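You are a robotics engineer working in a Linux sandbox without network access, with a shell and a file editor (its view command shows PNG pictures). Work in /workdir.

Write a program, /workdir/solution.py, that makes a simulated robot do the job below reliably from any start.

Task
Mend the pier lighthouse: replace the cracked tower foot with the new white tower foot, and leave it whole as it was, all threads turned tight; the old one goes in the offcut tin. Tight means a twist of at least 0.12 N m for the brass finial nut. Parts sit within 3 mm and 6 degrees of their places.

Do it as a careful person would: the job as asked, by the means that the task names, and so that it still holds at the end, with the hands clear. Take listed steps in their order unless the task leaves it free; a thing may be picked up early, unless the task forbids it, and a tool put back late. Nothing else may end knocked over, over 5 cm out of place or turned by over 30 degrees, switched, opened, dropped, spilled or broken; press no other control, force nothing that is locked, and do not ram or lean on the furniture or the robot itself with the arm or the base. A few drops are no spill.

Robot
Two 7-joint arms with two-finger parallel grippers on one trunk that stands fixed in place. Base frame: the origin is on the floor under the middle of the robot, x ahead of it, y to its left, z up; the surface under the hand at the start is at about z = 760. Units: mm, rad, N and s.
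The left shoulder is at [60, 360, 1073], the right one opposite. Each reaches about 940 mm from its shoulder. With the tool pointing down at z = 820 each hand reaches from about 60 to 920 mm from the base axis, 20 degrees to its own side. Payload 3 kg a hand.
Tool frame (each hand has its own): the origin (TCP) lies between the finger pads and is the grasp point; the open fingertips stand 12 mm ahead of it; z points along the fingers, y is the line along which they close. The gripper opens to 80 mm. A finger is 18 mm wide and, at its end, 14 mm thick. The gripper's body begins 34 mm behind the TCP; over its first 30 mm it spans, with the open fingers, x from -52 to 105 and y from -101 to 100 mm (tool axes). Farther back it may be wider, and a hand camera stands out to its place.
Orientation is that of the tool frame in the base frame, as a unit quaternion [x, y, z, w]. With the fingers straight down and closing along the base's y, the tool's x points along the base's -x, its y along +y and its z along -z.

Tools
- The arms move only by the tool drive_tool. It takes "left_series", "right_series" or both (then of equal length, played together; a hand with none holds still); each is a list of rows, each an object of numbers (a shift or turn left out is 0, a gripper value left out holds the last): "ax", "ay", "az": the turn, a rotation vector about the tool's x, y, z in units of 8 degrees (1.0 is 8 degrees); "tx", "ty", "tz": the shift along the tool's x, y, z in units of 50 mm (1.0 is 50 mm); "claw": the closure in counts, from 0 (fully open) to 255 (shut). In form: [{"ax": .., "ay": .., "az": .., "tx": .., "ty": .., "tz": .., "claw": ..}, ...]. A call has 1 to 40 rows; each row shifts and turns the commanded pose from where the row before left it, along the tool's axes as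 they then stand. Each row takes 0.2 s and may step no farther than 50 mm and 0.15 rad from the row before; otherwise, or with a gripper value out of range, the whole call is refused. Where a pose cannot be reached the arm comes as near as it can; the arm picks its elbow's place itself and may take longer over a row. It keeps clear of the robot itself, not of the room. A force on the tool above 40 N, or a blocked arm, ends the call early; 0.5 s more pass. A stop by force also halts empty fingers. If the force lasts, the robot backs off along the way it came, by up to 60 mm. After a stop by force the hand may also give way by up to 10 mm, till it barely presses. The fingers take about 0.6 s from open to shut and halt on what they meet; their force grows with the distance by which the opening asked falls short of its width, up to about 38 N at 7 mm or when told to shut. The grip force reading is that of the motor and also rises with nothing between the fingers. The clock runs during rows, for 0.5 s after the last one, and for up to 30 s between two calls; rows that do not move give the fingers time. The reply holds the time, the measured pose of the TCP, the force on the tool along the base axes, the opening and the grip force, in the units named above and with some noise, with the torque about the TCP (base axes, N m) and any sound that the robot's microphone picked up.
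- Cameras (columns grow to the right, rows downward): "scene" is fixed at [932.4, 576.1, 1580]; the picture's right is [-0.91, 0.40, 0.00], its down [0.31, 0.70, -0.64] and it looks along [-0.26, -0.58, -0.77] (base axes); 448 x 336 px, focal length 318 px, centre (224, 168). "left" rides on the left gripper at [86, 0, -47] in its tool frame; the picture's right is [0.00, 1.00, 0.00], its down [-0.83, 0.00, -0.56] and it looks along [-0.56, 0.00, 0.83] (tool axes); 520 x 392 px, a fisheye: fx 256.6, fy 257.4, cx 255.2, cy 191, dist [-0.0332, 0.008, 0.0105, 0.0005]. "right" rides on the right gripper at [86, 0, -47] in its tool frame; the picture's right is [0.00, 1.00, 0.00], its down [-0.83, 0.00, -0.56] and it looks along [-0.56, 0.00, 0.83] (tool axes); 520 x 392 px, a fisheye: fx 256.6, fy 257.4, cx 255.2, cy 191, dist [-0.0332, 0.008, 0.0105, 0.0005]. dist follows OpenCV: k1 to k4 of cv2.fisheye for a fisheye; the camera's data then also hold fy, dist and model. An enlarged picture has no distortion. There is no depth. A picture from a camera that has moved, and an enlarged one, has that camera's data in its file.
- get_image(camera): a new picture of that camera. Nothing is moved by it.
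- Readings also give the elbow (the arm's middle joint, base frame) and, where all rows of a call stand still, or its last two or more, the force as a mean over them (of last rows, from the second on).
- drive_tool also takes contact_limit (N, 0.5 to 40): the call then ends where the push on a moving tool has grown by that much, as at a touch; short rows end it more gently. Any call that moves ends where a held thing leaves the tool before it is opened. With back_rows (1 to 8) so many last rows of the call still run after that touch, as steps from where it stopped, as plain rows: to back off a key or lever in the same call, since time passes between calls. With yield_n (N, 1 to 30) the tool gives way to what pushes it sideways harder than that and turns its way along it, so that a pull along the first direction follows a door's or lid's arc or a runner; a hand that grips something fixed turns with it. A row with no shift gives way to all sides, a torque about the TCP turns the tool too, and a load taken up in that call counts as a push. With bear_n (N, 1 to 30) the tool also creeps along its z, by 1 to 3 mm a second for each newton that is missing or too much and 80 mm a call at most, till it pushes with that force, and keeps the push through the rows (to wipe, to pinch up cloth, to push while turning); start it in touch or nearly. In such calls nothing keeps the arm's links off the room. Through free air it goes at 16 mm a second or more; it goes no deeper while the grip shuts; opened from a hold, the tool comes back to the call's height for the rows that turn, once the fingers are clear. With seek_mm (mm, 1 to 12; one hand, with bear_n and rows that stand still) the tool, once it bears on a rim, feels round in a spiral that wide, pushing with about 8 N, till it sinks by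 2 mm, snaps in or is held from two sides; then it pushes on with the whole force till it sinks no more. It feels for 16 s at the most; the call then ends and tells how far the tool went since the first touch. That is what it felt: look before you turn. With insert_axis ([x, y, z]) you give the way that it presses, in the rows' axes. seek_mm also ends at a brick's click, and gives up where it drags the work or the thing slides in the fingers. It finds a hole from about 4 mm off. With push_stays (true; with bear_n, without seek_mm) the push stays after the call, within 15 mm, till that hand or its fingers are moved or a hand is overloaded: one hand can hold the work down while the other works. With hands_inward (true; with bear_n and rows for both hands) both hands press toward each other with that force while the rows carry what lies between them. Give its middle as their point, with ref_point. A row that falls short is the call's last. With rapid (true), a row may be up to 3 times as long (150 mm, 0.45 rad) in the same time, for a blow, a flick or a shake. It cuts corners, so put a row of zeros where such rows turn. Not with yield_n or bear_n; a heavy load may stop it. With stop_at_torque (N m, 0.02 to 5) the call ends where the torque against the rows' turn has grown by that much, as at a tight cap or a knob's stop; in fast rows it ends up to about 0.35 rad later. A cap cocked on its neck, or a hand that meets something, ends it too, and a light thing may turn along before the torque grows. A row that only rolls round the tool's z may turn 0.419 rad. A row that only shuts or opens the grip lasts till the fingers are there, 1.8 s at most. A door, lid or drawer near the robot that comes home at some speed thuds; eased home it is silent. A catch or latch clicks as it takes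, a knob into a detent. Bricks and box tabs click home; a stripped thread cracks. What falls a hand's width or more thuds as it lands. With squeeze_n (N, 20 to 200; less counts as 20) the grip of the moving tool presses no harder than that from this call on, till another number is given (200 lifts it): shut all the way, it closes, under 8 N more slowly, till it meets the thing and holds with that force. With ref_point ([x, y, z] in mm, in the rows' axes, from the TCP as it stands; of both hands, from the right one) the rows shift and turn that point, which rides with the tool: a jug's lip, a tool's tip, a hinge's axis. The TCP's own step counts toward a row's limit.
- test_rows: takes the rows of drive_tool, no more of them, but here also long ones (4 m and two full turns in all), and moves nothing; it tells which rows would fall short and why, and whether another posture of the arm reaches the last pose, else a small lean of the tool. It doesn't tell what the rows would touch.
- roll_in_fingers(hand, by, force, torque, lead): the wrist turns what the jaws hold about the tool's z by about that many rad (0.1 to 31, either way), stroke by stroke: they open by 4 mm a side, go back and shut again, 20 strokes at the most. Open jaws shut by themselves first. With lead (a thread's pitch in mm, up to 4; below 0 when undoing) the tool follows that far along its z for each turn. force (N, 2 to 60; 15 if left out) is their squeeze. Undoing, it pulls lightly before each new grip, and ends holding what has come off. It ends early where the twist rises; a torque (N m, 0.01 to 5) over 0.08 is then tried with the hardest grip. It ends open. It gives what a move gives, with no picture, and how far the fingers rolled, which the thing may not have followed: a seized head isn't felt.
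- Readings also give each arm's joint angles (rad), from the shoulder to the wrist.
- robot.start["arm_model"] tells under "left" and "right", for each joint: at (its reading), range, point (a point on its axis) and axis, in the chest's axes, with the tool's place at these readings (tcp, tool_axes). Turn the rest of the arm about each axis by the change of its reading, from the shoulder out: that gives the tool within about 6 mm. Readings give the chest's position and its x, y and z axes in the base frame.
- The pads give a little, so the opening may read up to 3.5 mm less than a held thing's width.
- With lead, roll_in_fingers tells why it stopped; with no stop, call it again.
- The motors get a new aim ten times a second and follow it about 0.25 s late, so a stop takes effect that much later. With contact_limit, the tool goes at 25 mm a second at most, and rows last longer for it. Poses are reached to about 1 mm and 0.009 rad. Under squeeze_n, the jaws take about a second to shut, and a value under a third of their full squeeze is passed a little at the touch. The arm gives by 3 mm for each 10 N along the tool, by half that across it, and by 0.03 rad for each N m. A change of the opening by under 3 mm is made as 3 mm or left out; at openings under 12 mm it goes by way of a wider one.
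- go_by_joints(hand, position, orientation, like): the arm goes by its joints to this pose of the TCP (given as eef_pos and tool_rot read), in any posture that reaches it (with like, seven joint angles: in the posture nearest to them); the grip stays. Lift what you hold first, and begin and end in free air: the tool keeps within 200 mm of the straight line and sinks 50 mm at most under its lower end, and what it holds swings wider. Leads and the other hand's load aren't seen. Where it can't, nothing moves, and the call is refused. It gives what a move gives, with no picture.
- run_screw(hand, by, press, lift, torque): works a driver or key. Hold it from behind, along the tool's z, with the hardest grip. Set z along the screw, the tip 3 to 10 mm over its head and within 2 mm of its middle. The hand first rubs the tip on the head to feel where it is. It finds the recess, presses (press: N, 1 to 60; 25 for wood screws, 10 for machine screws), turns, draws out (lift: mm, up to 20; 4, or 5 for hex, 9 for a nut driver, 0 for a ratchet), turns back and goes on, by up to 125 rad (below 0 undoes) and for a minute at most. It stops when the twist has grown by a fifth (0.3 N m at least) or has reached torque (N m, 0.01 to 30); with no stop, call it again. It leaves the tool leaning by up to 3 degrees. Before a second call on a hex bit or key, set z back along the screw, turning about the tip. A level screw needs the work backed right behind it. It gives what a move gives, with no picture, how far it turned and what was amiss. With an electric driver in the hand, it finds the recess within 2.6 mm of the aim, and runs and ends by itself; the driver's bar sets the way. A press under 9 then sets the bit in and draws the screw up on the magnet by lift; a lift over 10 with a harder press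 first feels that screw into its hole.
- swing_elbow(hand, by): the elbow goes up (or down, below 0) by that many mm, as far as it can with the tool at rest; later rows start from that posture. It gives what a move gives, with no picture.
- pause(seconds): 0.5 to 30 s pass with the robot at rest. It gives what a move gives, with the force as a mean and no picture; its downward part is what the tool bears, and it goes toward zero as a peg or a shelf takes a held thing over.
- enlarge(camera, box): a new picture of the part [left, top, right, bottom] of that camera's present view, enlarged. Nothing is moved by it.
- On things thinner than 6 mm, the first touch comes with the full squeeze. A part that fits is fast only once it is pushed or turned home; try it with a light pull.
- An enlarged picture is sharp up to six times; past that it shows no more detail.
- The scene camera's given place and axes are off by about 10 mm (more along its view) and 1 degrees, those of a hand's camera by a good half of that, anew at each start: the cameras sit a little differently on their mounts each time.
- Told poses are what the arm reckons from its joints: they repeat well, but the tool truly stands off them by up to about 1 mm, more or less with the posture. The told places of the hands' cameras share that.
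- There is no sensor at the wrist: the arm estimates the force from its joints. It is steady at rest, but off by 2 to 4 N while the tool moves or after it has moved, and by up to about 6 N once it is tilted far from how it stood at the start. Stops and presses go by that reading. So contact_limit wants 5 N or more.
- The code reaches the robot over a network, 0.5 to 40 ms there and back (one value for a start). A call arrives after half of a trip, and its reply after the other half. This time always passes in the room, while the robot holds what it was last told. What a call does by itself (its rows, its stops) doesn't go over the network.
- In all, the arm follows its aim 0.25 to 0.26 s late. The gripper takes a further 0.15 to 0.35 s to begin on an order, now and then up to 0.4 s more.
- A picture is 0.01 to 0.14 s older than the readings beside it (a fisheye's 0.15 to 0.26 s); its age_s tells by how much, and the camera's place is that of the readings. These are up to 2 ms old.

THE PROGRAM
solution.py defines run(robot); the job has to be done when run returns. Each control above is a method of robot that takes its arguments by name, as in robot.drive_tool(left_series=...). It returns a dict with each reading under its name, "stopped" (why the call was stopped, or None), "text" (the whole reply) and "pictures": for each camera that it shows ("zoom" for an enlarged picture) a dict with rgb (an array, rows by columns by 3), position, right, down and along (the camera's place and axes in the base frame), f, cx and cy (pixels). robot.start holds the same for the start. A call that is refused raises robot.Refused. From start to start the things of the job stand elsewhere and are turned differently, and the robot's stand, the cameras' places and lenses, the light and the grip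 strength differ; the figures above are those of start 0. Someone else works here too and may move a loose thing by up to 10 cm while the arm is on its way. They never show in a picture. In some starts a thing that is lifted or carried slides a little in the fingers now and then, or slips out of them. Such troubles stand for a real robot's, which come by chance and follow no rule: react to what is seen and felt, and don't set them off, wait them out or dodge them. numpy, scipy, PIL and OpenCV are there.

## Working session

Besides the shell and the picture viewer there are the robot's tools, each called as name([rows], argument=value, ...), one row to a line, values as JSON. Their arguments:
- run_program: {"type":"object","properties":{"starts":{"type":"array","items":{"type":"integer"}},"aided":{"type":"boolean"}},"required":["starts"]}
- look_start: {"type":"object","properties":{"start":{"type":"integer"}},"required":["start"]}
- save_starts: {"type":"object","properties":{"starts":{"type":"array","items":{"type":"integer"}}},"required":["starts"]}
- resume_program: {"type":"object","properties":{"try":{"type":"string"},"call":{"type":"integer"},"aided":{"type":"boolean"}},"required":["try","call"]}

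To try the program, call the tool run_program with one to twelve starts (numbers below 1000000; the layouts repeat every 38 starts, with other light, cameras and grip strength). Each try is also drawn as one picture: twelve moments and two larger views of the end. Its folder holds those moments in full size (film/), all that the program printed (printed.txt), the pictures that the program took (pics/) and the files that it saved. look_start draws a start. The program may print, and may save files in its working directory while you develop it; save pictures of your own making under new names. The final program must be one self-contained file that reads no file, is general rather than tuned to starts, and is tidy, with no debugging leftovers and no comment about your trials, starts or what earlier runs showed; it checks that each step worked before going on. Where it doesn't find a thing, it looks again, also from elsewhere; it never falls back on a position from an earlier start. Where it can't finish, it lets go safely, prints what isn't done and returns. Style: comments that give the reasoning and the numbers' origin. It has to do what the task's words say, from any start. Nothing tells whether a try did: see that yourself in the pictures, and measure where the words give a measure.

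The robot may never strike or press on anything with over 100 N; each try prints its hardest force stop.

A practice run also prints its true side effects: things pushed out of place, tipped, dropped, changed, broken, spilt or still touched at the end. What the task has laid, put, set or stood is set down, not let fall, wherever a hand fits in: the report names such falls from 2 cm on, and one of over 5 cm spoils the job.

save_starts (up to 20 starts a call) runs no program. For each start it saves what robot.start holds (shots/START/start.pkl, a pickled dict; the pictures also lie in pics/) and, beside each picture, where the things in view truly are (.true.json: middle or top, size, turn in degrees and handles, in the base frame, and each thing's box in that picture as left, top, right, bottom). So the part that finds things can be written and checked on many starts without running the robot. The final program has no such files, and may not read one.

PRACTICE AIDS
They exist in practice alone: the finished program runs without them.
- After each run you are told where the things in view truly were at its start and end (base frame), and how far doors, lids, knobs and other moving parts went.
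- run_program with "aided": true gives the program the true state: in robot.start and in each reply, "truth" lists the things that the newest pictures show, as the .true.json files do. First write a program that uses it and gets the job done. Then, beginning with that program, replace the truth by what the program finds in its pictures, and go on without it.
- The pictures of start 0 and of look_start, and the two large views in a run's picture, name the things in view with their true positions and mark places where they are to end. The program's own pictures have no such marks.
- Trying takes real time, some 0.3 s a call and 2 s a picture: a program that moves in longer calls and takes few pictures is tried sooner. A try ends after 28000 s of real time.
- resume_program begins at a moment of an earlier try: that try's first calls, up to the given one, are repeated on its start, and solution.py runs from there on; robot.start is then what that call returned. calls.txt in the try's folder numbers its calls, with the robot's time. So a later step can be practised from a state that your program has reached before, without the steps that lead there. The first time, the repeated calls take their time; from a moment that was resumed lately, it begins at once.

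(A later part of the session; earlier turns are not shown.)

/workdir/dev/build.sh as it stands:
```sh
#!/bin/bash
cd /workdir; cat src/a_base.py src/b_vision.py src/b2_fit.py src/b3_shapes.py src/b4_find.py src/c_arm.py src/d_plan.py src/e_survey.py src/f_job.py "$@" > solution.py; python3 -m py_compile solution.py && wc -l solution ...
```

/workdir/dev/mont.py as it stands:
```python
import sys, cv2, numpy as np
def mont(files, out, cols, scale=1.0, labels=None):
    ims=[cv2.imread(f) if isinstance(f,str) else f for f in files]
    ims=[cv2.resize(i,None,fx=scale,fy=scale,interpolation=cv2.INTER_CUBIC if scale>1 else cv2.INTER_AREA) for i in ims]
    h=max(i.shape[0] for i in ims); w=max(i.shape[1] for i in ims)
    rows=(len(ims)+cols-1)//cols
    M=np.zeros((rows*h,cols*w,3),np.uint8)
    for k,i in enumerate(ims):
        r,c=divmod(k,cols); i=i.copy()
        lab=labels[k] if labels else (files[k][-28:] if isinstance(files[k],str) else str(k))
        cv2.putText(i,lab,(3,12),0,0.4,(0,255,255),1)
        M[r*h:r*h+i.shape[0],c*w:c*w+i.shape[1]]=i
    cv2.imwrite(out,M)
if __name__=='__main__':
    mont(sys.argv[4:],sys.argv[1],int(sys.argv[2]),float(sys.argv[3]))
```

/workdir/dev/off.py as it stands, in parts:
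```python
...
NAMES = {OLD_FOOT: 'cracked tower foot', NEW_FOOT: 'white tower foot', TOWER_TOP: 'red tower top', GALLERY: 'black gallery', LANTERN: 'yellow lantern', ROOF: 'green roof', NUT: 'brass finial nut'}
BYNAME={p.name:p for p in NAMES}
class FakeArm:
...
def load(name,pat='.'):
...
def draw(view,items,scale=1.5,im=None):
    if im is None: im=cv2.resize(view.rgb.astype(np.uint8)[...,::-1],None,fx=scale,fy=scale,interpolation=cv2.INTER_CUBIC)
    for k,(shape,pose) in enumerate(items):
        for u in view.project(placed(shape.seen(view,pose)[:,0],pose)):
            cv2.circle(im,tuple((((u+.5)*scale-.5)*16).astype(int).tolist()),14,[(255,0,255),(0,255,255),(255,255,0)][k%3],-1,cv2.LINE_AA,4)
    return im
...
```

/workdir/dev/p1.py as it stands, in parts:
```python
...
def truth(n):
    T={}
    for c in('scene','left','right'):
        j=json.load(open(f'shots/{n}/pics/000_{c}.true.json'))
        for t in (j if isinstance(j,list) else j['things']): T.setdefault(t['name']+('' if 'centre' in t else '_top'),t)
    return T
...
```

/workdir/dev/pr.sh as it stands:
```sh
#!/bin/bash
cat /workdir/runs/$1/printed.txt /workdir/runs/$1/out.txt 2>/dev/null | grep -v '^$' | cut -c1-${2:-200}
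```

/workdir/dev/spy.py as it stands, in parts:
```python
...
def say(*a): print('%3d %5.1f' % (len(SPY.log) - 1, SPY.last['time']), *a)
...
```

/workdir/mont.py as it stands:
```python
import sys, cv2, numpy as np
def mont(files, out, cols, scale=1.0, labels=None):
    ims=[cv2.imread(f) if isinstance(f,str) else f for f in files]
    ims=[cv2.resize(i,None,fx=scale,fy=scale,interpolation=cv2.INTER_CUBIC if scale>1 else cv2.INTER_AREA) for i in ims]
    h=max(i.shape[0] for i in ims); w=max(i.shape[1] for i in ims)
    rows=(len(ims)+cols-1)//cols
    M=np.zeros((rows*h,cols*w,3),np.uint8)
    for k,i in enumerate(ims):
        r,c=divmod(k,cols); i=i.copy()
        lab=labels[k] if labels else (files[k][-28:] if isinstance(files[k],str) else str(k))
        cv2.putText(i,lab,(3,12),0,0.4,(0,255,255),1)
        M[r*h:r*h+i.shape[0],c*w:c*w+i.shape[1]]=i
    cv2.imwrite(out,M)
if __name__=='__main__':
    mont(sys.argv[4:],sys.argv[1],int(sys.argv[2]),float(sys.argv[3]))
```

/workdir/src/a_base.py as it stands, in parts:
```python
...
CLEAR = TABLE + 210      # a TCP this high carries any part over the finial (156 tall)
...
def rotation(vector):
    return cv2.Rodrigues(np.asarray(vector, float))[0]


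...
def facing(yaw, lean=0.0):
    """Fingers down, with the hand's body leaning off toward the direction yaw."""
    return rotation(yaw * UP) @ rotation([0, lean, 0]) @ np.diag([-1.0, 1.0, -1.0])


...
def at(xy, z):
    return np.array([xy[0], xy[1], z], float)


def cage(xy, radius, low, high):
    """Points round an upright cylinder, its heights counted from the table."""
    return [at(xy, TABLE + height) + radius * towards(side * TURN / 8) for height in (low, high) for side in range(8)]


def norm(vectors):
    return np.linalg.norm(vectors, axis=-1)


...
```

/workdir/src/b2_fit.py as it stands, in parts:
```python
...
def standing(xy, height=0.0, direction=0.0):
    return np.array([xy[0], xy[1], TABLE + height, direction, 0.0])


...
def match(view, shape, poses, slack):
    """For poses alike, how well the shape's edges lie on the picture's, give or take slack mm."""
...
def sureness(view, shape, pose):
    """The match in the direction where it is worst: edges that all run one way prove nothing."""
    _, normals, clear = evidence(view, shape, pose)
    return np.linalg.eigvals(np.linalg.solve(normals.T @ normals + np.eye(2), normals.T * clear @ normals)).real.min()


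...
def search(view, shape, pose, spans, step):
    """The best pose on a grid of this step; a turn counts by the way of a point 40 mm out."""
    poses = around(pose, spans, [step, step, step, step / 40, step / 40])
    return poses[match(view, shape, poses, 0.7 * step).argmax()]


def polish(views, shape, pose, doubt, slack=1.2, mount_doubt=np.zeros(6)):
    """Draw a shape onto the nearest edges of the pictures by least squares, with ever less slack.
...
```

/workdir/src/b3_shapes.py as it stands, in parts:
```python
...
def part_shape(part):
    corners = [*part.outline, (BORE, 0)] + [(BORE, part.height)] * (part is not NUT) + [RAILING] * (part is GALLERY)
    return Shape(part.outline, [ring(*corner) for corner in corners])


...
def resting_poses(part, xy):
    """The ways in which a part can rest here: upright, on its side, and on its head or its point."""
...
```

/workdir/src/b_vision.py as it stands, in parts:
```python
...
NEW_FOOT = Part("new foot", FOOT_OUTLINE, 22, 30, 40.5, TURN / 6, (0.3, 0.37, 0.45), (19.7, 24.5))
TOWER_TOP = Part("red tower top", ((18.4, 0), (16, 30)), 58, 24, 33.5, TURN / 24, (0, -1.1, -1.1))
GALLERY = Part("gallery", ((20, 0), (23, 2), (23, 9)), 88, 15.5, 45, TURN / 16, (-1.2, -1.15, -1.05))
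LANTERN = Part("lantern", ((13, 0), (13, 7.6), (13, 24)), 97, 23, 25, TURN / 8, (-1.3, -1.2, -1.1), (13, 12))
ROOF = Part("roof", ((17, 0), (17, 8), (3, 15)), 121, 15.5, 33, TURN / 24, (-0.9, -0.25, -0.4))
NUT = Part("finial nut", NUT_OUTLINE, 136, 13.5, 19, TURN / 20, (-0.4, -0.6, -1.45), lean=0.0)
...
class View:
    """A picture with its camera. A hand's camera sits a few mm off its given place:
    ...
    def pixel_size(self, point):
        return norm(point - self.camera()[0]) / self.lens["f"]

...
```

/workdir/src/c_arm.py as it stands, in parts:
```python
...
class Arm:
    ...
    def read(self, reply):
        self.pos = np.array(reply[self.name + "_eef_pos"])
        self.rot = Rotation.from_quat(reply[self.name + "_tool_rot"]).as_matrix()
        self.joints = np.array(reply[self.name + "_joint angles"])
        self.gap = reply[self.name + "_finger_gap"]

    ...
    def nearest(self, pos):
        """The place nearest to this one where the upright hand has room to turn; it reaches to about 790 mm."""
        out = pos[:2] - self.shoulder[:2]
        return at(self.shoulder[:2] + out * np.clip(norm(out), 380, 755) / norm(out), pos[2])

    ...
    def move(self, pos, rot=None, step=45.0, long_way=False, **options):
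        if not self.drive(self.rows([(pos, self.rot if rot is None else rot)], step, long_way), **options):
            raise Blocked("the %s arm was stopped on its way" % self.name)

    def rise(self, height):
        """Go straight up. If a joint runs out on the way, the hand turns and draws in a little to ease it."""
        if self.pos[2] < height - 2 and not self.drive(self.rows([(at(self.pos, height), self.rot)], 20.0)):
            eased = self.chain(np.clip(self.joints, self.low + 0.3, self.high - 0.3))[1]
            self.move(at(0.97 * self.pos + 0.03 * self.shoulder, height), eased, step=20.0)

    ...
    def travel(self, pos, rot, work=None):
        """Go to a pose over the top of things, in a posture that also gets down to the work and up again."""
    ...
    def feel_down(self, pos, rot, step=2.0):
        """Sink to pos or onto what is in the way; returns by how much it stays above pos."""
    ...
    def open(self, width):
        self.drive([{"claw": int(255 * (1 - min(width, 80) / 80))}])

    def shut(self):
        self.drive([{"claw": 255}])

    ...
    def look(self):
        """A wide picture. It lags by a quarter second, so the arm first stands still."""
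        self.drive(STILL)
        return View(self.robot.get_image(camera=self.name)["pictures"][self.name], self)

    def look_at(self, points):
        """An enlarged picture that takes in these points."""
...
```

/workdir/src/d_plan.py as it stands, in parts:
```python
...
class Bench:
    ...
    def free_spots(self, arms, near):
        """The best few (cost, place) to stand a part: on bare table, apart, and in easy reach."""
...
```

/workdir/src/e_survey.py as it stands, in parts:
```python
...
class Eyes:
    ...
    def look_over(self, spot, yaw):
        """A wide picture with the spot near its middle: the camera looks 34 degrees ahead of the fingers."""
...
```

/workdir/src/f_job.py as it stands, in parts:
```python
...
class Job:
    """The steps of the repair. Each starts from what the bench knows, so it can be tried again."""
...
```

```bash
cd /workdir; export OMP_NUM_THREADS=1 OPENBLAS_NUM_THREADS=1; sed -n 45,80p src/b3_shapes.py; grep -n "Part(" -A2 src/*.py | cut -c1-160; dev/pr.sh 031_start3008 200 | grep calibrated; cat > dev/t3008.py <<'E'
from off import *
L=pickle.load(open('/workdir/runs/031_start3008/log.pkl','rb'))
m=[l for l in open('/workdir/runs/031_start3008/out.txt') if 'calibrated' in l][0]
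a=FakeArm('right'); a.mount=np.array(m.split('[')[1].split(']')[0].split(),float)
ims=[]
shape=part_shape(NUT)
for i in (478,498,520,542,564):
    tag,rep,last,T,name,k=L[i]; a.read(last); v=View(rep['pictures']['zoom'],a)
    t=T['brass finial nut']
    if i==478: print(t)
    poses=resting_poses(NUT,np.array(t['centre'][:2]))
    rough=[search(v,shape,p,(15,15,0,0,0),2.5) for p in poses]
    sc=np.array([match(v,shape,p[None],0.7*2.5)[0] for p in rough])
    res=[]
    for j in np.argsort(-sc)[:14]:
        p=polish([v],shape,rough[j],(5,5,2,0.2,0.1),2.5); res.append((sureness(v,shape,p),sc[j],p,rough[j]))
    print(i,'pixel',v.pixel_size(np.array(t['centre'])))
    for r in res[:3]+sorted(res,key=lambda r:-r[0])[:2]: print('   %.2f %.2f'%r[:2],(r[2]*[1,1,1,57.3,57.3]).round(),(r[3]*[1,1,1,57.3,57.3]).round())
    best=max(res,key=lambda r:r[0])
    ims.append(draw(v,[],1.0)); ims.append(draw(v,[(shape,best[2])],1.0))
cv2.imwrite('/workdir/dev/n3008.png',np.vstack([np.hstack([cv2.resize(x,(380,380)) for x in ims[k:8:2]]) for k in (0,1)]))
E
cd dev; python3 t3008.py
```

```text
        lowest = min(height * np.cos(tilt) - radius * np.sin(tilt) for radius, height in part.outline)
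        pose = np.array([0, 0, TABLE - lowest, direction, tilt])
        poses.append(pose + [*(xy - waist(part, pose)[:2]), 0, 0, 0])
    return poses


def true_heading(view, part, pose, heading):
    """The heading nearest to the given one at which the part's dark marks lie as in the picture."""
    if not part.marks:
        return heading
    (radius, height), angles = part.marks, np.radians(np.arange(360))
    out = np.array([towards(angle) for angle in angles])
    points = placed(height * UP, pose) + radius * out + np.arange(-2, 3)[:, None, None] * UP
    facing_camera = (out * (view.camera()[0] - points[0])).sum(1)
    level = np.log(view.colours(points).mean((0, 2)) + 10)
    dark = grey_closing(level, int(np.degrees(part.repeat) / 2), mode="wrap") - level
    wave = facing_camera.clip(0) * view.shows(points[0]) * dark * np.exp(1j * angles * TURN / part.repeat)
    return heading + wrap(np.angle(wave.sum()) * part.repeat / TURN - heading, part.repeat)


def calibrate(views, shape, pose):
    """Find how the camera truly sits on the hand, from views of a thing that stands still.
    The camera's shift turns with the hand and the thing's place doesn't, which tells them apart."""
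    step, total = 3, 0
    shifts = around(np.zeros(5), (15, 15, 27, 21, 21), [step] * 5)      # three of the camera, two of the thing
    for view in views:
        scores = match(view, shape, around(pose, (36, 36, 36, 0, 0), [step] * 5), 0.7 * step).reshape(25, 25, 25)
        seeming = shifts[:, 3:] @ np.eye(2, 3) - shifts[:, :3] @ view.camera()[1].T
        total += map_coordinates(scores, (seeming.T + 36) / step, order=1)
    best = shifts[total.argmax()]
    views[0].arm.mount[:3], pose = best[:3], pose + [*best[3:], 0, 0, 0]
    for slack in (3, 1):
        pose = polish(views, shape, pose, (5, 5, 0, 0.1, 0), slack, (4, 4, 10, 1, 1, 1))
    return pose, min(match(view, shape, pose[None], 0.3)[0] for view in views)


src/b_vision.py:27:OLD_FOOT = Part("cracked foot", FOOT_OUTLINE, 22, 30, 40.5, TURN / 6, (0.1, 0.05, -0.2))
src/b_vision.py:28:NEW_FOOT = Part("new foot", FOOT_OUTLINE, 22, 30, 40.5, TURN / 6, (0.3, 0.37, 0.45), (19.7, 24.5))
src/b_vision.py:29:TOWER_TOP = Part("red tower top", ((18.4, 0), (16, 30)), 58, 24, 33.5, TURN / 24, (0, -1.1, -1.1))
src/b_vision.py:30:GALLERY = Part("gallery", ((20, 0), (23, 2), (23, 9)), 88, 15.5, 45, TURN / 16, (-1.2, -1.15, -1.05))
src/b_vision.py:31:LANTERN = Part("lantern", ((13, 0), (13, 7.6), (13, 24)), 97, 23, 25, TURN / 8, (-1.3, -1.2, -1.1), (13, 12))
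src/b_vision.py:32:ROOF = Part("roof", ((17, 0), (17, 8), (3, 15)), 121, 15.5, 33, TURN / 24, (-0.9, -0.25, -0.4))
src/b_vision.py:33:NUT = Part("finial nut", NUT_OUTLINE, 136, 13.5, 19, TURN / 20, (-0.4, -0.6, -1.45), lean=0.0)
src/b_vision.py-34-UPPER_PARTS = [TOWER_TOP, GALLERY, LANTERN, ROOF, NUT]
src/b_vision.py-35-
 28  46.3 calibrated right [-1.12  4.88 -0.3   0.36  1.38  0.27] [ 698.48  -72.81  760.   -101.07    0.  ]
{'name': 'brass finial nut', 'centre': [499.0, -25.0, 768.0], 'size': [20.0, 20.0, 20.0], 'yaw': -75.0, 'tilt': 134, 'foot_top_z': [752.0, 784.0]}
478 pixel 0.24294488927649158
   0.31 1.00 [494. -20. 782. 323. 150.] [495. -20. 776. 330. 138.]
   0.31 0.97 [496. -21. 778. 350. 154.] [495. -21. 776. 345. 138.]
   0.25 0.95 [497. -23. 778.  -7. 153.] [495. -22. 776.   0. 138.]
   0.34 0.87 [494. -18. 781. 292. 123.] [495. -18. 776. 285. 138.]
   0.33 0.80 [495. -27. 781.  70. 131.] [498. -27. 776.  75. 138.]
498 pixel 0.24014417210244648
   0.25 0.97 [500. -29. 778.  82. 145.] [498. -29. 776.  75. 138.]
   0.25 0.91 [500. -30. 779.  84. 142.] [499. -29. 776.  90. 138.]
   0.25 0.88 [500. -30. 779.  83. 145.] [497. -29. 776.  60. 138.]
   0.34 0.78 [498. -23. 770.  14. 149.] [495. -26. 776.  15. 138.]
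   0.33 0.81 [495. -28. 776.  32. 127.] [495. -27. 776.  30. 138.]
520 pixel 0.25123282924919726
   0.32 0.88 [501. -21. 774. 282. 147.] [500. -18. 776. 285. 138.]
   0.34 0.87 [500. -18. 779. 284. 146.] [499. -19. 776. 300. 138.]
   0.35 0.81 [499. -16. 783. 287. 146.] [498. -19. 776. 315. 138.]
   0.46 0.64 [507. -24. 773. 182. 133.] [506. -21. 776. 195. 138.]
   0.35 0.81 [499. -16. 783. 287. 146.] [498. -19. 776. 315. 138.]
542 pixel 0.3098135756561389
   0.22 0.78 [496. -21. 775. 318. 157.] [495. -20. 776. 330. 138.]
   0.27 0.73 [493. -19. 778. 349. 151.] [495. -21. 776. 345. 138.]
   0.26 0.72 [490. -15. 782. 324. 139.] [493. -17. 776. 315. 138.]
   0.29 0.59 [497. -18. 778. 266. 157.] [498. -18. 776. 255. 138.]
   0.27 0.73 [493. -19. 778. 349. 151.] [495. -21. 776. 345. 138.]
564 pixel 0.3925536620869938
   0.22 0.58 [493. -32. 779.  63. 131.] [495. -29. 776.  75. 138.]
   0.19 0.58 [494. -29. 778.  30. 142.] [495. -27. 776.  30. 138.]
   0.24 0.57 [494. -30. 778.  53. 135.] [494. -29. 776.  60. 138.]
   0.27 0.51 [492. -23. 777. 339. 127.] [493. -23. 776. 330. 138.]
   0.27 0.54 [492. -23. 777. 339. 128.] [492. -24. 776. 345. 138.]
```

View /workdir/dev/n3008.png

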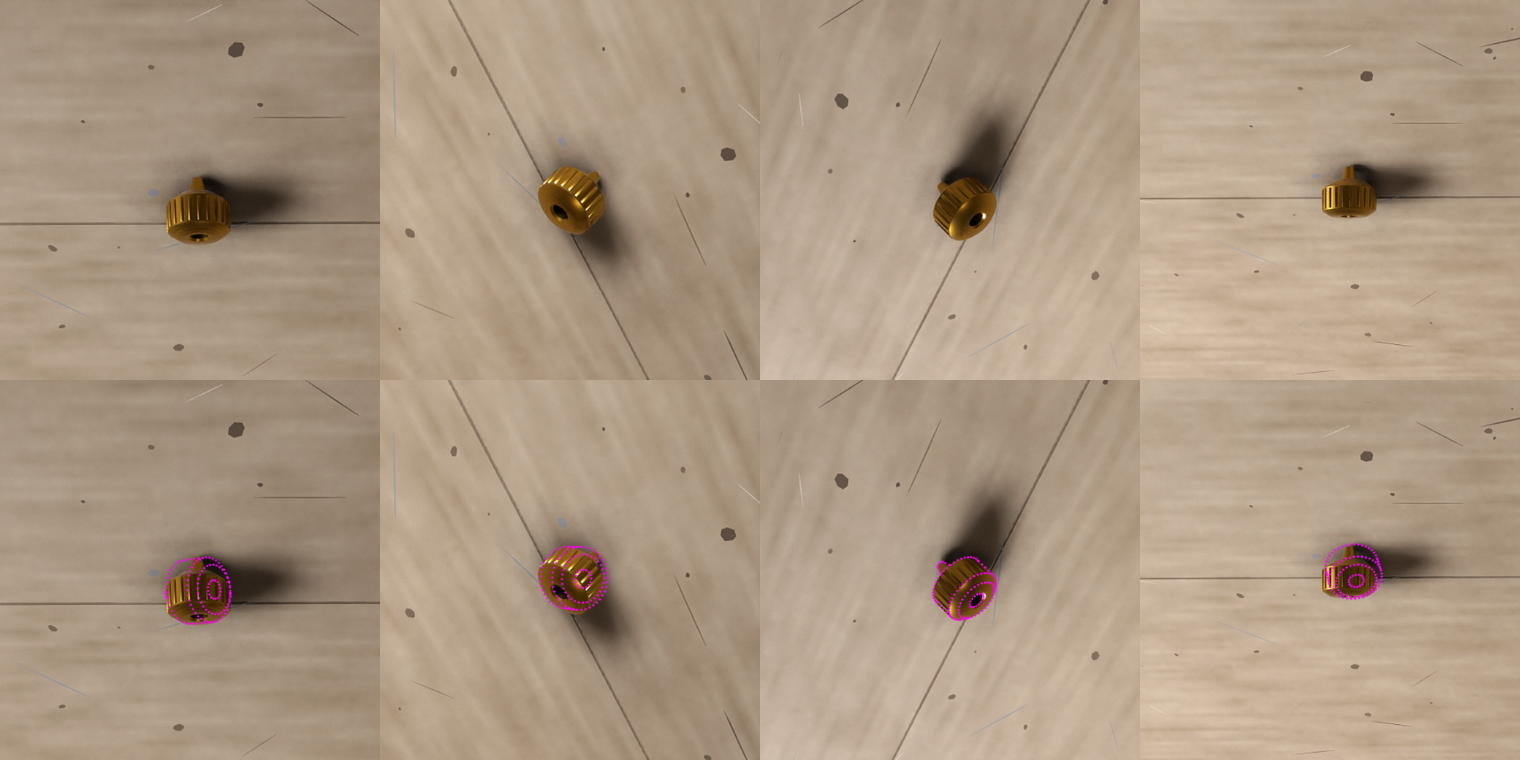

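```bash
cd /workdir; export OMP_NUM_THREADS=1 OPENBLAS_NUM_THREADS=1; sed -n 1,145p src/b_vision.py; grep -l "found finial nut" runs/*/out.txt | while read f; do echo $f; grep "found finial nut" $f; done | cut -c1-150 | head -60
```

```text
# --------------------------------------------------------------------------- the parts

@dataclass(frozen=True)
class Part:
    """A turned part; sizes were measured on enlarged pictures."""
    name: str
    outline: tuple      # corners (radius, height) from its underside up
    seat: float         # its underside in the lighthouse, over the table
    grip: float         # the TCP over its underside: the pads touch no other part
    width: float        # what the opening reads when it is held
    repeat: float       # it looks the same after this turn
    colour: tuple       # logarithms of its red, green and blue against the table's
    marks: tuple = ()   # radius and height of its dark windows or bars, which show how it is turned
    lean: float = LEAN

    @property
    def height(self):
        return self.outline[-1][1]

    @property
    def radius(self):
        return max(radius for radius, _ in self.outline)


FOOT_OUTLINE = ((22, 0), (22, 8.3), (18.5, 36))
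NUT_OUTLINE = ((7.6, 0), (10, 2.1), (10, 11), (2.8, 14.8), (1.4, 20))
OLD_FOOT = Part("cracked foot", FOOT_OUTLINE, 22, 30, 40.5, TURN / 6, (0.1, 0.05, -0.2))
NEW_FOOT = Part("new foot", FOOT_OUTLINE, 22, 30, 40.5, TURN / 6, (0.3, 0.37, 0.45), (19.7, 24.5))
TOWER_TOP = Part("red tower top", ((18.4, 0), (16, 30)), 58, 24, 33.5, TURN / 24, (0, -1.1, -1.1))
GALLERY = Part("gallery", ((20, 0), (23, 2), (23, 9)), 88, 15.5, 45, TURN / 16, (-1.2, -1.15, -1.05))
LANTERN = Part("lantern", ((13, 0), (13, 7.6), (13, 24)), 97, 23, 25, TURN / 8, (-1.3, -1.2, -1.1), (13, 12))
ROOF = Part("roof", ((17, 0), (17, 8), (3, 15)), 121, 15.5, 33, TURN / 24, (-0.9, -0.25, -0.4))
NUT = Part("finial nut", NUT_OUTLINE, 136, 13.5, 19, TURN / 20, (-0.4, -0.6, -1.45), lean=0.0)
UPPER_PARTS = [TOWER_TOP, GALLERY, LANTERN, ROOF, NUT]


# ------------------------------------------------------------------------ the pictures

class View:
    """A picture with its camera. A hand's camera sits a few mm off its given place:
    mount holds that shift and its turn (in 1/100 rad), both in the picture's axes."""

    def __init__(self, picture, arm=None):
        self.lens, self.arm, self.fields = picture, arm, {}
        self.rgb = picture["rgb"].astype(np.float32)
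        self.told_axes = Rotation.from_matrix(
            np.transpose([picture[axis] for axis in ("right", "down", "along")])).as_matrix()
        if arm:
            self.pos, self.rot, self.gap, self.held = arm.pos, arm.rot, arm.gap, arm.held

    def camera(self):
        if not self.arm:
            return np.array(self.lens["position"], float), self.told_axes
        shift, turn = self.arm.mount[:3], self.arm.mount[3:] / 100
        return self.pos + self.rot @ CAMERA + self.told_axes @ shift, self.told_axes @ rotation(turn)

    def project(self, points):
        (eye, axes), lens = self.camera(), self.lens
        x, y, z = np.moveaxis((points - eye) @ axes, -1, 0)
        if lens.get("model") == "fisheye":
            across = np.hypot(x, y) + 1e-9
            angle = np.arctan2(across, z)
            scale = angle * np.polyval([*lens["dist"][::-1], 1], angle ** 2) / across
        else:
            scale = 1 / np.maximum(z, 1)
        return np.stack([lens["cx"] + lens["f"] * x * scale,
                         lens["cy"] + lens.get("fy", lens["f"]) * y * scale], -1)

    def shows(self, points):
        """Which points lie in the frame and aren't behind the fingers, the palm or a held part."""
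        pixels = self.project(points)
        shown = ((pixels > 3) & (pixels < np.array(self.rgb.shape[1::-1]) - 4)).all(-1)
        if self.arm:
            eye, way = (self.camera()[0] - self.pos) @ self.rot, (points - self.camera()[0]) @ self.rot
            inner, outer = self.gap / 2 - 2, self.gap / 2 + 30
            for box in (((-12, inner, -40), (12, outer, 14)), ((-12, -outer, -40), (12, -inner, 14)),
                        ((-26, -105, -100), (26, 105, -31))):
                crossings = (np.array(box) - eye) / (way[..., None, :] + 1e-9)
                shown &= crossings.min(-2).max(-1).clip(0) > crossings.max(-2).min(-1).clip(None, 1)
            if self.held:
                to_part = (self.held.height / 2 - self.held.grip) * self.rot[2] - eye
                beside = norm(np.cross(way, to_part)) / norm(way) > self.held.radius + 2
                shown &= beside | (norm(way - to_part) < 40)
        return shown

    def colours(self, points):
        return sample(self.rgb, self.project(points))

    def pixel_size(self, point):
        return norm(point - self.camera()[0]) / self.lens["f"]

    def edge_field(self, spread):
        """The picture's edge directions, spread by so many pixels and scaled back to full strength."""
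        spread = round(spread, 1)
        if not self.fields:
            self.fields[0] = edge_directions(self.rgb)
        if spread not in self.fields:
            self.fields[spread] = blur(self.fields[0], spread) * np.hypot(spread, 1) / 2.5
        return self.fields[spread]


def edge_directions(rgb):
    """Cosine and sine of twice the edges' direction. Faint and strong edges count alike,
    so the light doesn't matter, and the grain, which runs all ways, cancels out."""
    level = np.log(blur(rgb, 1) + 25)
    x, y = cv2.Sobel(level, -1, 1, 0) / 8, cv2.Sobel(level, -1, 0, 1) / 8
    xx, xy, yy = (x * x).mean(2), (x * y).mean(2), (y * y).mean(2)
    return np.dstack([xx - yy, 2 * xy]) / (blur(xx + yy, 2.5) + 0.012 ** 2)[..., None]


def sample(image, pixels):
    """The image at a table of pixel places."""
    return cv2.remap(image, np.clip(pixels, -9, 999).astype(np.float32), None, cv2.INTER_LINEAR)


CELL = 2.0
PLAN = np.stack(np.meshgrid(np.arange(200, 1100, CELL), np.arange(-900, 900, CELL), indexing="ij"), -1)


def plan_view(view, height):
    """The picture redrawn from above for one height over the table, and where it is valid."""
    points = np.dstack([PLAN, np.full(PLAN.shape[:2], TABLE + height)])
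    return view.colours(points), view.shows(points)


def on_plan(layer, xy):
    cells = np.clip(((xy - PLAN[0, 0]) / CELL).round().astype(int), 0, np.array(layer.shape[:2]) - 1)
    return layer[cells[..., 0], cells[..., 1]]


def bare_table(view):
    """Where a picture shows bare table, its one big smooth patch, and how well it sees there."""
    rgb, shown = plan_view(view, 0)
    level = np.log(rgb + 15)
    rough = blur(np.abs(blur(level, 1) - blur(level, 4)).max(2), 2) > 0.028
    _, labels, stats, _ = cv2.connectedComponentsWithStats(rough.astype(np.uint8))
    rough &= stats[labels, cv2.CC_STAT_AREA] > 70       # smaller marks are the wood's own
    smooth = cv2.morphologyEx((shown & ~rough).astype(np.uint8), cv2.MORPH_OPEN, np.ones((5, 5)))
    _, labels = cv2.connectedComponents(smooth, connectivity=4)
    light = np.bincount(labels.ravel(), (rgb.mean(2) * smooth).ravel())
    eye = view.camera()[0]
    detail = view.lens["f"] * (eye[2] - TABLE) / (norm(PLAN - eye[:2]) ** 2 + (eye[2] - TABLE) ** 2)
    return labels == light.argmax(), shown * detail ** 2


runs/025_start209/out.txt
467 646.1 found finial nut [256.  65. 760.   0.   0.] [257.  65. 760.  25.   0.]
runs/030_start3005/out.txt
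456 654.9 found finial nut [316. -17. 761.   2.   1.] [316. -17. 760. -21.   0.]
```

```bash
cd /workdir; export OMP_NUM_THREADS=1 OPENBLAS_NUM_THREADS=1; ls data | head -60 | tr '\n' ' '; echo; ls dev | tr '\n' ' '; echo; ls runs/*/log.pkl | wc -l; du -sh runs data; df -h /workdir | tail -1; grep -h "found " runs/*/out.txt runs/*/printed.txt | grep -v "new foot" | cut -c1-130 | head -70
```

```text
014_start0.pkl 014_start22.pkl 014_start6.pkl 015_start100.pkl 015_start101.pkl 015_start102.pkl 015_start103.pkl 015_start104.pkl 015_start105.pkl 015_start106.pkl 015_start107.pkl 015_start108.pkl 015_start113.pkl 015_start114.pkl 015_start131.pkl mounts.pkl mounts00.pkl mounts10.pkl mounts11.pkl nut.pkl 
a3.py a4.py a5.py aided_job.py build.sh c1.py c2.py c3.py c4.py calls.py d1.py d2.py drift.py e1.py e10.py e2.py e3.py e4.py e5.py e6.py e7.py e8.py e9.py ed.py f1.py fault.py final_v1.py g1.py g2.py geo.py h1.py h2.py h3.py hd.py kin.py layouts.py lib0.py mc.py mc2.py mont.py n3008.png nut.py nut2.py o1.py o2.py off.py p1.py p2.py p3.py pr.sh q2.py q3.py q4.py q5.py q6.py q7.py s2.py sc.py showlog.py spy.py sum.sh t1.py t2.py t3.py t3008.py t4.py t418.py t5.py tcrowd.py tight.py tq.py ts.py v vis0.py vis1.py w.py w0.py w1.py w2.py w3.py w4.py x1.py x2.py x3.py 
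134
11G	runs
1.3G	data
/dev/vda        252G   14G   68G  18% /
467 646.1 found finial nut [256.  65. 760.   0.   0.] [257.  65. 760.  25.   0.]
  ! refused go_by_joints it found no way there; nothing moved [317.06518147559456, 334.0516521409937, 1030.0]
264 383.4 found cracked foot on rod [ 433. -187.  782. -126.    0.]
346 500.9 found gallery [ 273. -152.  761.  -59.   -7.] [ 272. -151.  760.  -40.    0.]
312 454.1 found red tower top [266. -90. 760.   0.   0.] [267. -90. 760. -84.   0.]
  ! refused go_by_joints it found no way there; nothing moved [514.2283846409257, -106.88712969250165, 1020.0]
  ! refused go_by_joints it found no way there; nothing moved [680.2630229547208, -101.97641264085624, 1020.0]
  ! refused go_by_joints it found no way there; nothing moved [514.2283846409257, -106.88712969250165, 1020.0]
  ! refused go_by_joints it found no way there; nothing moved [505.02151075443516, -91.0441914652572, 1020.0]
  ! refused go_by_joints it found no way there; nothing moved [680.228779802342, -44.81874624861699, 1020.0]
  ! refused go_by_joints it found no way there; nothing moved [505.02151075443516, -91.0441914652572, 1020.0]
391 560.5 found roof [ 489. -351.  760.   -0.    0.] [ 489. -351.  760.  -87.    0.]
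334 487.8 found cracked foot [661. -97. 760.   8.  -0.] [661. -97. 760. 159.   0.]
325 485.1 found cracked foot [ 638. -142.  760.   14.   -0.] [ 638. -142.  760.   15.    0.]
357 527.6 found cracked foot [ 639. -142.  760.   10.   -0.] [ 638. -142.  760.   15.    0.]
366 545.7 found lantern [ 473. -111.  760.    5.   -2.] [ 472. -112.  760.  -47.    0.]
360 510.4 found gallery [ 487. -318.  755.  156.   58.] [ 476. -313.  760. -126.    0.]
399 551.0 found gallery [ 476. -312.  760.    0.    0.] [ 476. -313.  760. -126.    0.]
394 596.4 found red tower top [ 812. -321.  760.    1.    0.] [ 811. -321.  760.  -14.    0.]
  ! refused go_by_joints it found no way there; nothing moved [516.9396619933043, -111.97833287181112, 1020.0]
  ! refused go_by_joints it found no way there; nothing moved [683.4361745281934, -94.58022343614635, 1020.0]
  ! refused go_by_joints it found no way there; nothing moved [516.9396619933043, -111.97833287181112, 1020.0]
  ! refused go_by_joints it found no way there; nothing moved [506.19206972389526, -93.12289625829311, 1020.0]
  ! refused go_by_joints it found no way there; nothing moved [669.9438317739103, -39.03783703620002, 1020.0]
  ! refused go_by_joints it found no way there; nothing moved [506.19206972389526, -93.12289625829311, 1020.0]
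456 654.9 found finial nut [316. -17. 761.   2.   1.] [316. -17. 760. -21.   0.]
398 604.3 found red tower top [ 682. -481.  760.   -0.    0.] [ 681. -481.  760.   45.    0.]
  ! refused go_by_joints it found no way there; nothing moved [577.5869988542308, -309.9630274989535, 1020.0]
  ! refused go_by_joints it found no way there; nothing moved [744.2934517539858, -139.65173091666065, 1020.0]
  ! refused go_by_joints it found no way there; nothing moved [577.5869988542308, -309.9630274989535, 1020.0]
  ! refused go_by_joints it found no way there; nothing moved [577.9997958593626, -314.43453621811136, 1020.0]
  ! refused go_by_joints it found no way there; nothing moved [732.2465057830291, -151.76237760997742, 1020.0]
  ! refused go_by_joints it found no way there; nothing moved [577.9997958593626, -314.43453621811136, 1020.0]
391 590.5 found red tower top [688. -77. 760.   0.   0.] [688. -77. 760. -48.   0.]
474 705.2 found roof [ 677. -483.  759.   -1.    0.] [ 676. -483.  760. -174.    0.]
343 514.9 found red tower top [275.  12. 759.  -8.  -0.] [274.  12. 760. -67.   0.]
321 495.5 found red tower top [414. 177. 759.   6.   0.] [ 413.  176.  760. -120.    0.]
  ! refused go_by_joints it found no way there; nothing moved [322.2454702857665, 348.0287793646911, 1030.0]
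339 519.6 found gallery [ 410. -231.  762.   54.   -9.] [ 410. -232.  760.  -19.    0.]
325 494.2 found cracked foot [840. 148. 760. -13.  -1.] [840. 147. 760.  91.   0.]
Refused: it found no way there; nothing moved
326 475.0 found red tower top [473. 124. 759.   2.   0.] [472. 123. 760. -31.   0.]
174 246.0 found finial nut [ 701. -199.  759.   -0.    0.] [ 701. -200.  760.  -70.    0.]
398 586.1 found red tower top [ 668. -285.  760.   -3.    0.] [ 668. -285.  760. -179.    0.]
181 258.5 found roof [ 440. -317.  760.   -4.    0.] [ 440. -317.  760.  -87.    0.]
206 294.4 found lantern [322. -55. 761.  -1.  -1.] [323. -55. 760. -66.   0.]
431 617.5 found roof [ 618. -179.  759.    4.    0.] [ 618. -179.  760.  -75.    0.]
333 495.5 found red tower top [ 565. -354.  779.   63.   95.] [ 572. -341.  750.  156.   95.]
384 564.9 found red tower top [440.  -3. 760.  -3.   0.] [440.  -4. 760. 131.   0.]
412 600.5 found red tower top [450.  42. 778.  68.  95.] [456.  55. 750. 163.  95.]
450 655.8 found red tower top [ 741. -137.  760.   -1.    0.] [ 741. -138.  760.  118.    0.]
366 535.2 found gallery [ 602. -112.  773.   -2.  180.] [ 600. -113.  760.  -30.  180.]
404 595.8 found gallery [600. -16. 758.  11. -12.] [ 599.  -18.  760. -158.    0.]
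274 399.2 found cracked foot on rod [ 697.  -73.  782. -104.    0.]
  ! refused go_by_joints it found no way there; nothing moved [525.2243561718847, -127.69352479008393, 1020.0]
  ! refused go_by_joints it found no way there; nothing moved [317.0126233094595, 333.9340829355407, 1030.0]
331 480.9 found red tower top [454. -35. 760.  -2.  -0.] [453. -35. 760. -55.   0.]
157 211.0 found finial nut on rod [ 414. -159.  901.  -67.    0.]
251 357.5 found red tower top on rod [698. -73. 818. -97.   0.]
```

```bash
cd /workdir; export OMP_NUM_THREADS=1 OPENBLAS_NUM_THREADS=1; cat dev/fault.py; cat > dev/mkset.py <<'E'
from off import *
import os
out=pickle.load(open('/workdir/data/fallen.pkl','rb')) if os.path.exists('/workdir/data/fallen.pkl') else {}
for f in sorted(glob.glob('/workdir/runs/*/log.pkl')):
    d=f.split('/')[-2]
    if d in out or int(d[:3])<16: continue
    out[d]=[]
    txt=''.join(open(p).read() for p in glob.glob('/workdir/runs/%s/*.txt'%d))
    mounts={h:np.array(m.split(),float) for h,m in re.findall(r'calibrated (\w+) \[([^\]]*)\]',txt)}
    try: L=pickle.load(open(f,'rb'))
    except Exception as e: print(d,e); continue
    wide=None
    for i,e in enumerate(L):
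        if len(e)!=6: break
        tag,rep,last,T,name,k=e
        if name=='get_image': wide=(rep['pictures'][k['camera']],last)
        if name=='enlarge' and re.search(r'find_part:',tag) and k['camera'] in mounts:
            part=BYNAME[tag.split(':')[1]]
            out[d].append(dict(i=i,part=part.name,hand=k['camera'],mount=mounts[k['camera']],pic=rep['pictures']['zoom'],last=last,wide=wide,t=T.get(NAMES[part])))
pickle.dump(out,open('/workdir/data/fallen.pkl','wb'))
print(sum(map(len,out.values())))
E
cd dev; time python3 mkset.py
```

```text
import re
def layout(): return min(LAYOUTS, key=lambda k: norm(np.array(SPY.log[0][3]['model pier']['centre'][:2]) - LAYOUTS[k]))
COUNT = {}
def inject(s, name, k):
    if name != 'drive_tool': return
    for pat, nth in FAULTS.get(layout(), ()):
        if re.search(pat, s.tag):
            COUNT[pat] = COUNT.get(pat, 0) + 1
            if COUNT[pat] == nth:
                key = [a for a in k if 'series' in a][0]; say('DROP', s.tag, s.last[key[:-6] + 'eef_pos'])
                s.r.drive_tool(**{key: [{'claw': 40}]}); s.r.drive_tool(**{key: [{'claw': 255}]})
HOOK.append(inject)
def probe(job):
    for n in (0, 2, 4, 7, 10, 14, 21):
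        job.grip_nut(0); h, t = job.bench.pier[3], tru(NUT)[3] - tru('model pier')[3]
        job.turn_nut(-0.1, n * GIVE); job.eyes.watch_tower(job.arm)
        say('probe', n, 'pier turned %.2f' % (job.bench.pier[3] - h), 'nut', tru(NUT)[3] - tru('model pier')[3] - t)
        if job.bench.pier[3] - h < 0.03: break
_steps = Job.steps
def steps(s):
    L = _steps(s); P = [('probe', lambda: probe(s), None)]
    return L[:1] + P + L[1:-1] + P + L[-1:] if layout() in PROBE else L
Job.steps = steps
343
real	0m13.238s
user	0m8.507s
sys	0m3.301s
```

```bash
cd /workdir; cat > dev/drops.py <<'E'


def drops(job, part, count):
    rng = np.random.default_rng(int(SPY.log[0][1]['right_eef_pos'][0] * 10) + count + int(part.seat))
    arm, bench, eyes = job.arm, job.bench, job.eyes
    for n in range(count):
        try:
            c = np.array(SPY.truth[NAMES[part]]['centre'])
            if c[2] < 750 or norm(arm.nearest(c) - c) > 60: say('LOST', part.name, c); break
            arm.open(80)
            for yaw in (0, 1.2, -0.8):
                arm.travel(at(c, CLEAR), facing(yaw), at(c, 780))
                arm.move(at(c, 830)); arm.feel_down(at(c, max(775, c[2])), arm.rot, 5); arm.shut()
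                arm.rise(CLEAR)
                if arm.gap > 8: break
                arm.open(80); arm.look(); c = np.array(SPY.truth[NAMES[part]]['centre'])
            bench.places.pop(part, None)
            spots = bench.free_spots(job.arms, bench.pier)
            spot = spots[rng.integers(10)][1]
            arm.travel(at(spot, CLEAR), facing(rng.uniform(-1, 1)))
            arm.move(at(spot, rng.uniform(880, 960)), arm.rot @ rotation([rng.uniform(-.5, .5), rng.uniform(-.6, .6), 0]))
            arm.open(80); SPY.pause(seconds=3)
            eyes.look_over(spot, 0)
            t = SPY.truth[NAMES[part]]; c = np.array(t['centre']); say('FELL', part.name, c, t['tilt'], 'from', spot)
            def find_part(self, part):
                for yaw in ((0, 1.1, -1.1) if t['tilt'] > 10 else (rng.choice([0, 1.1, -1.1]),)):
                    self.look_over(spot if norm(spot - c[:2]) < 120 else c[:2], yaw)
                    arm.look_at(cage(c, part.radius + 20, 0, part.height))
            if c[2] > 750: find_part(eyes, part); bench.places[part] = standing(c)
        except Trouble as e: say('trouble', e)
def steps(s):
    L = [('survey', s.survey, None)]
    for part, n in ((NUT, 8), (ROOF, 4), (LANTERN, 3), (GALLERY, 3), (TOWER_TOP, 2)):
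        L += [('off', s.take_off, part), ('drops', functools.partial(drops, s, part, n), None)]
    return L + [('drops', functools.partial(drops, s, NEW_FOOT, 2), None)]
Job.steps = steps
E
dev/build.sh dev/spy.py dev/drops.py
```

```text
1461 solution.py
```

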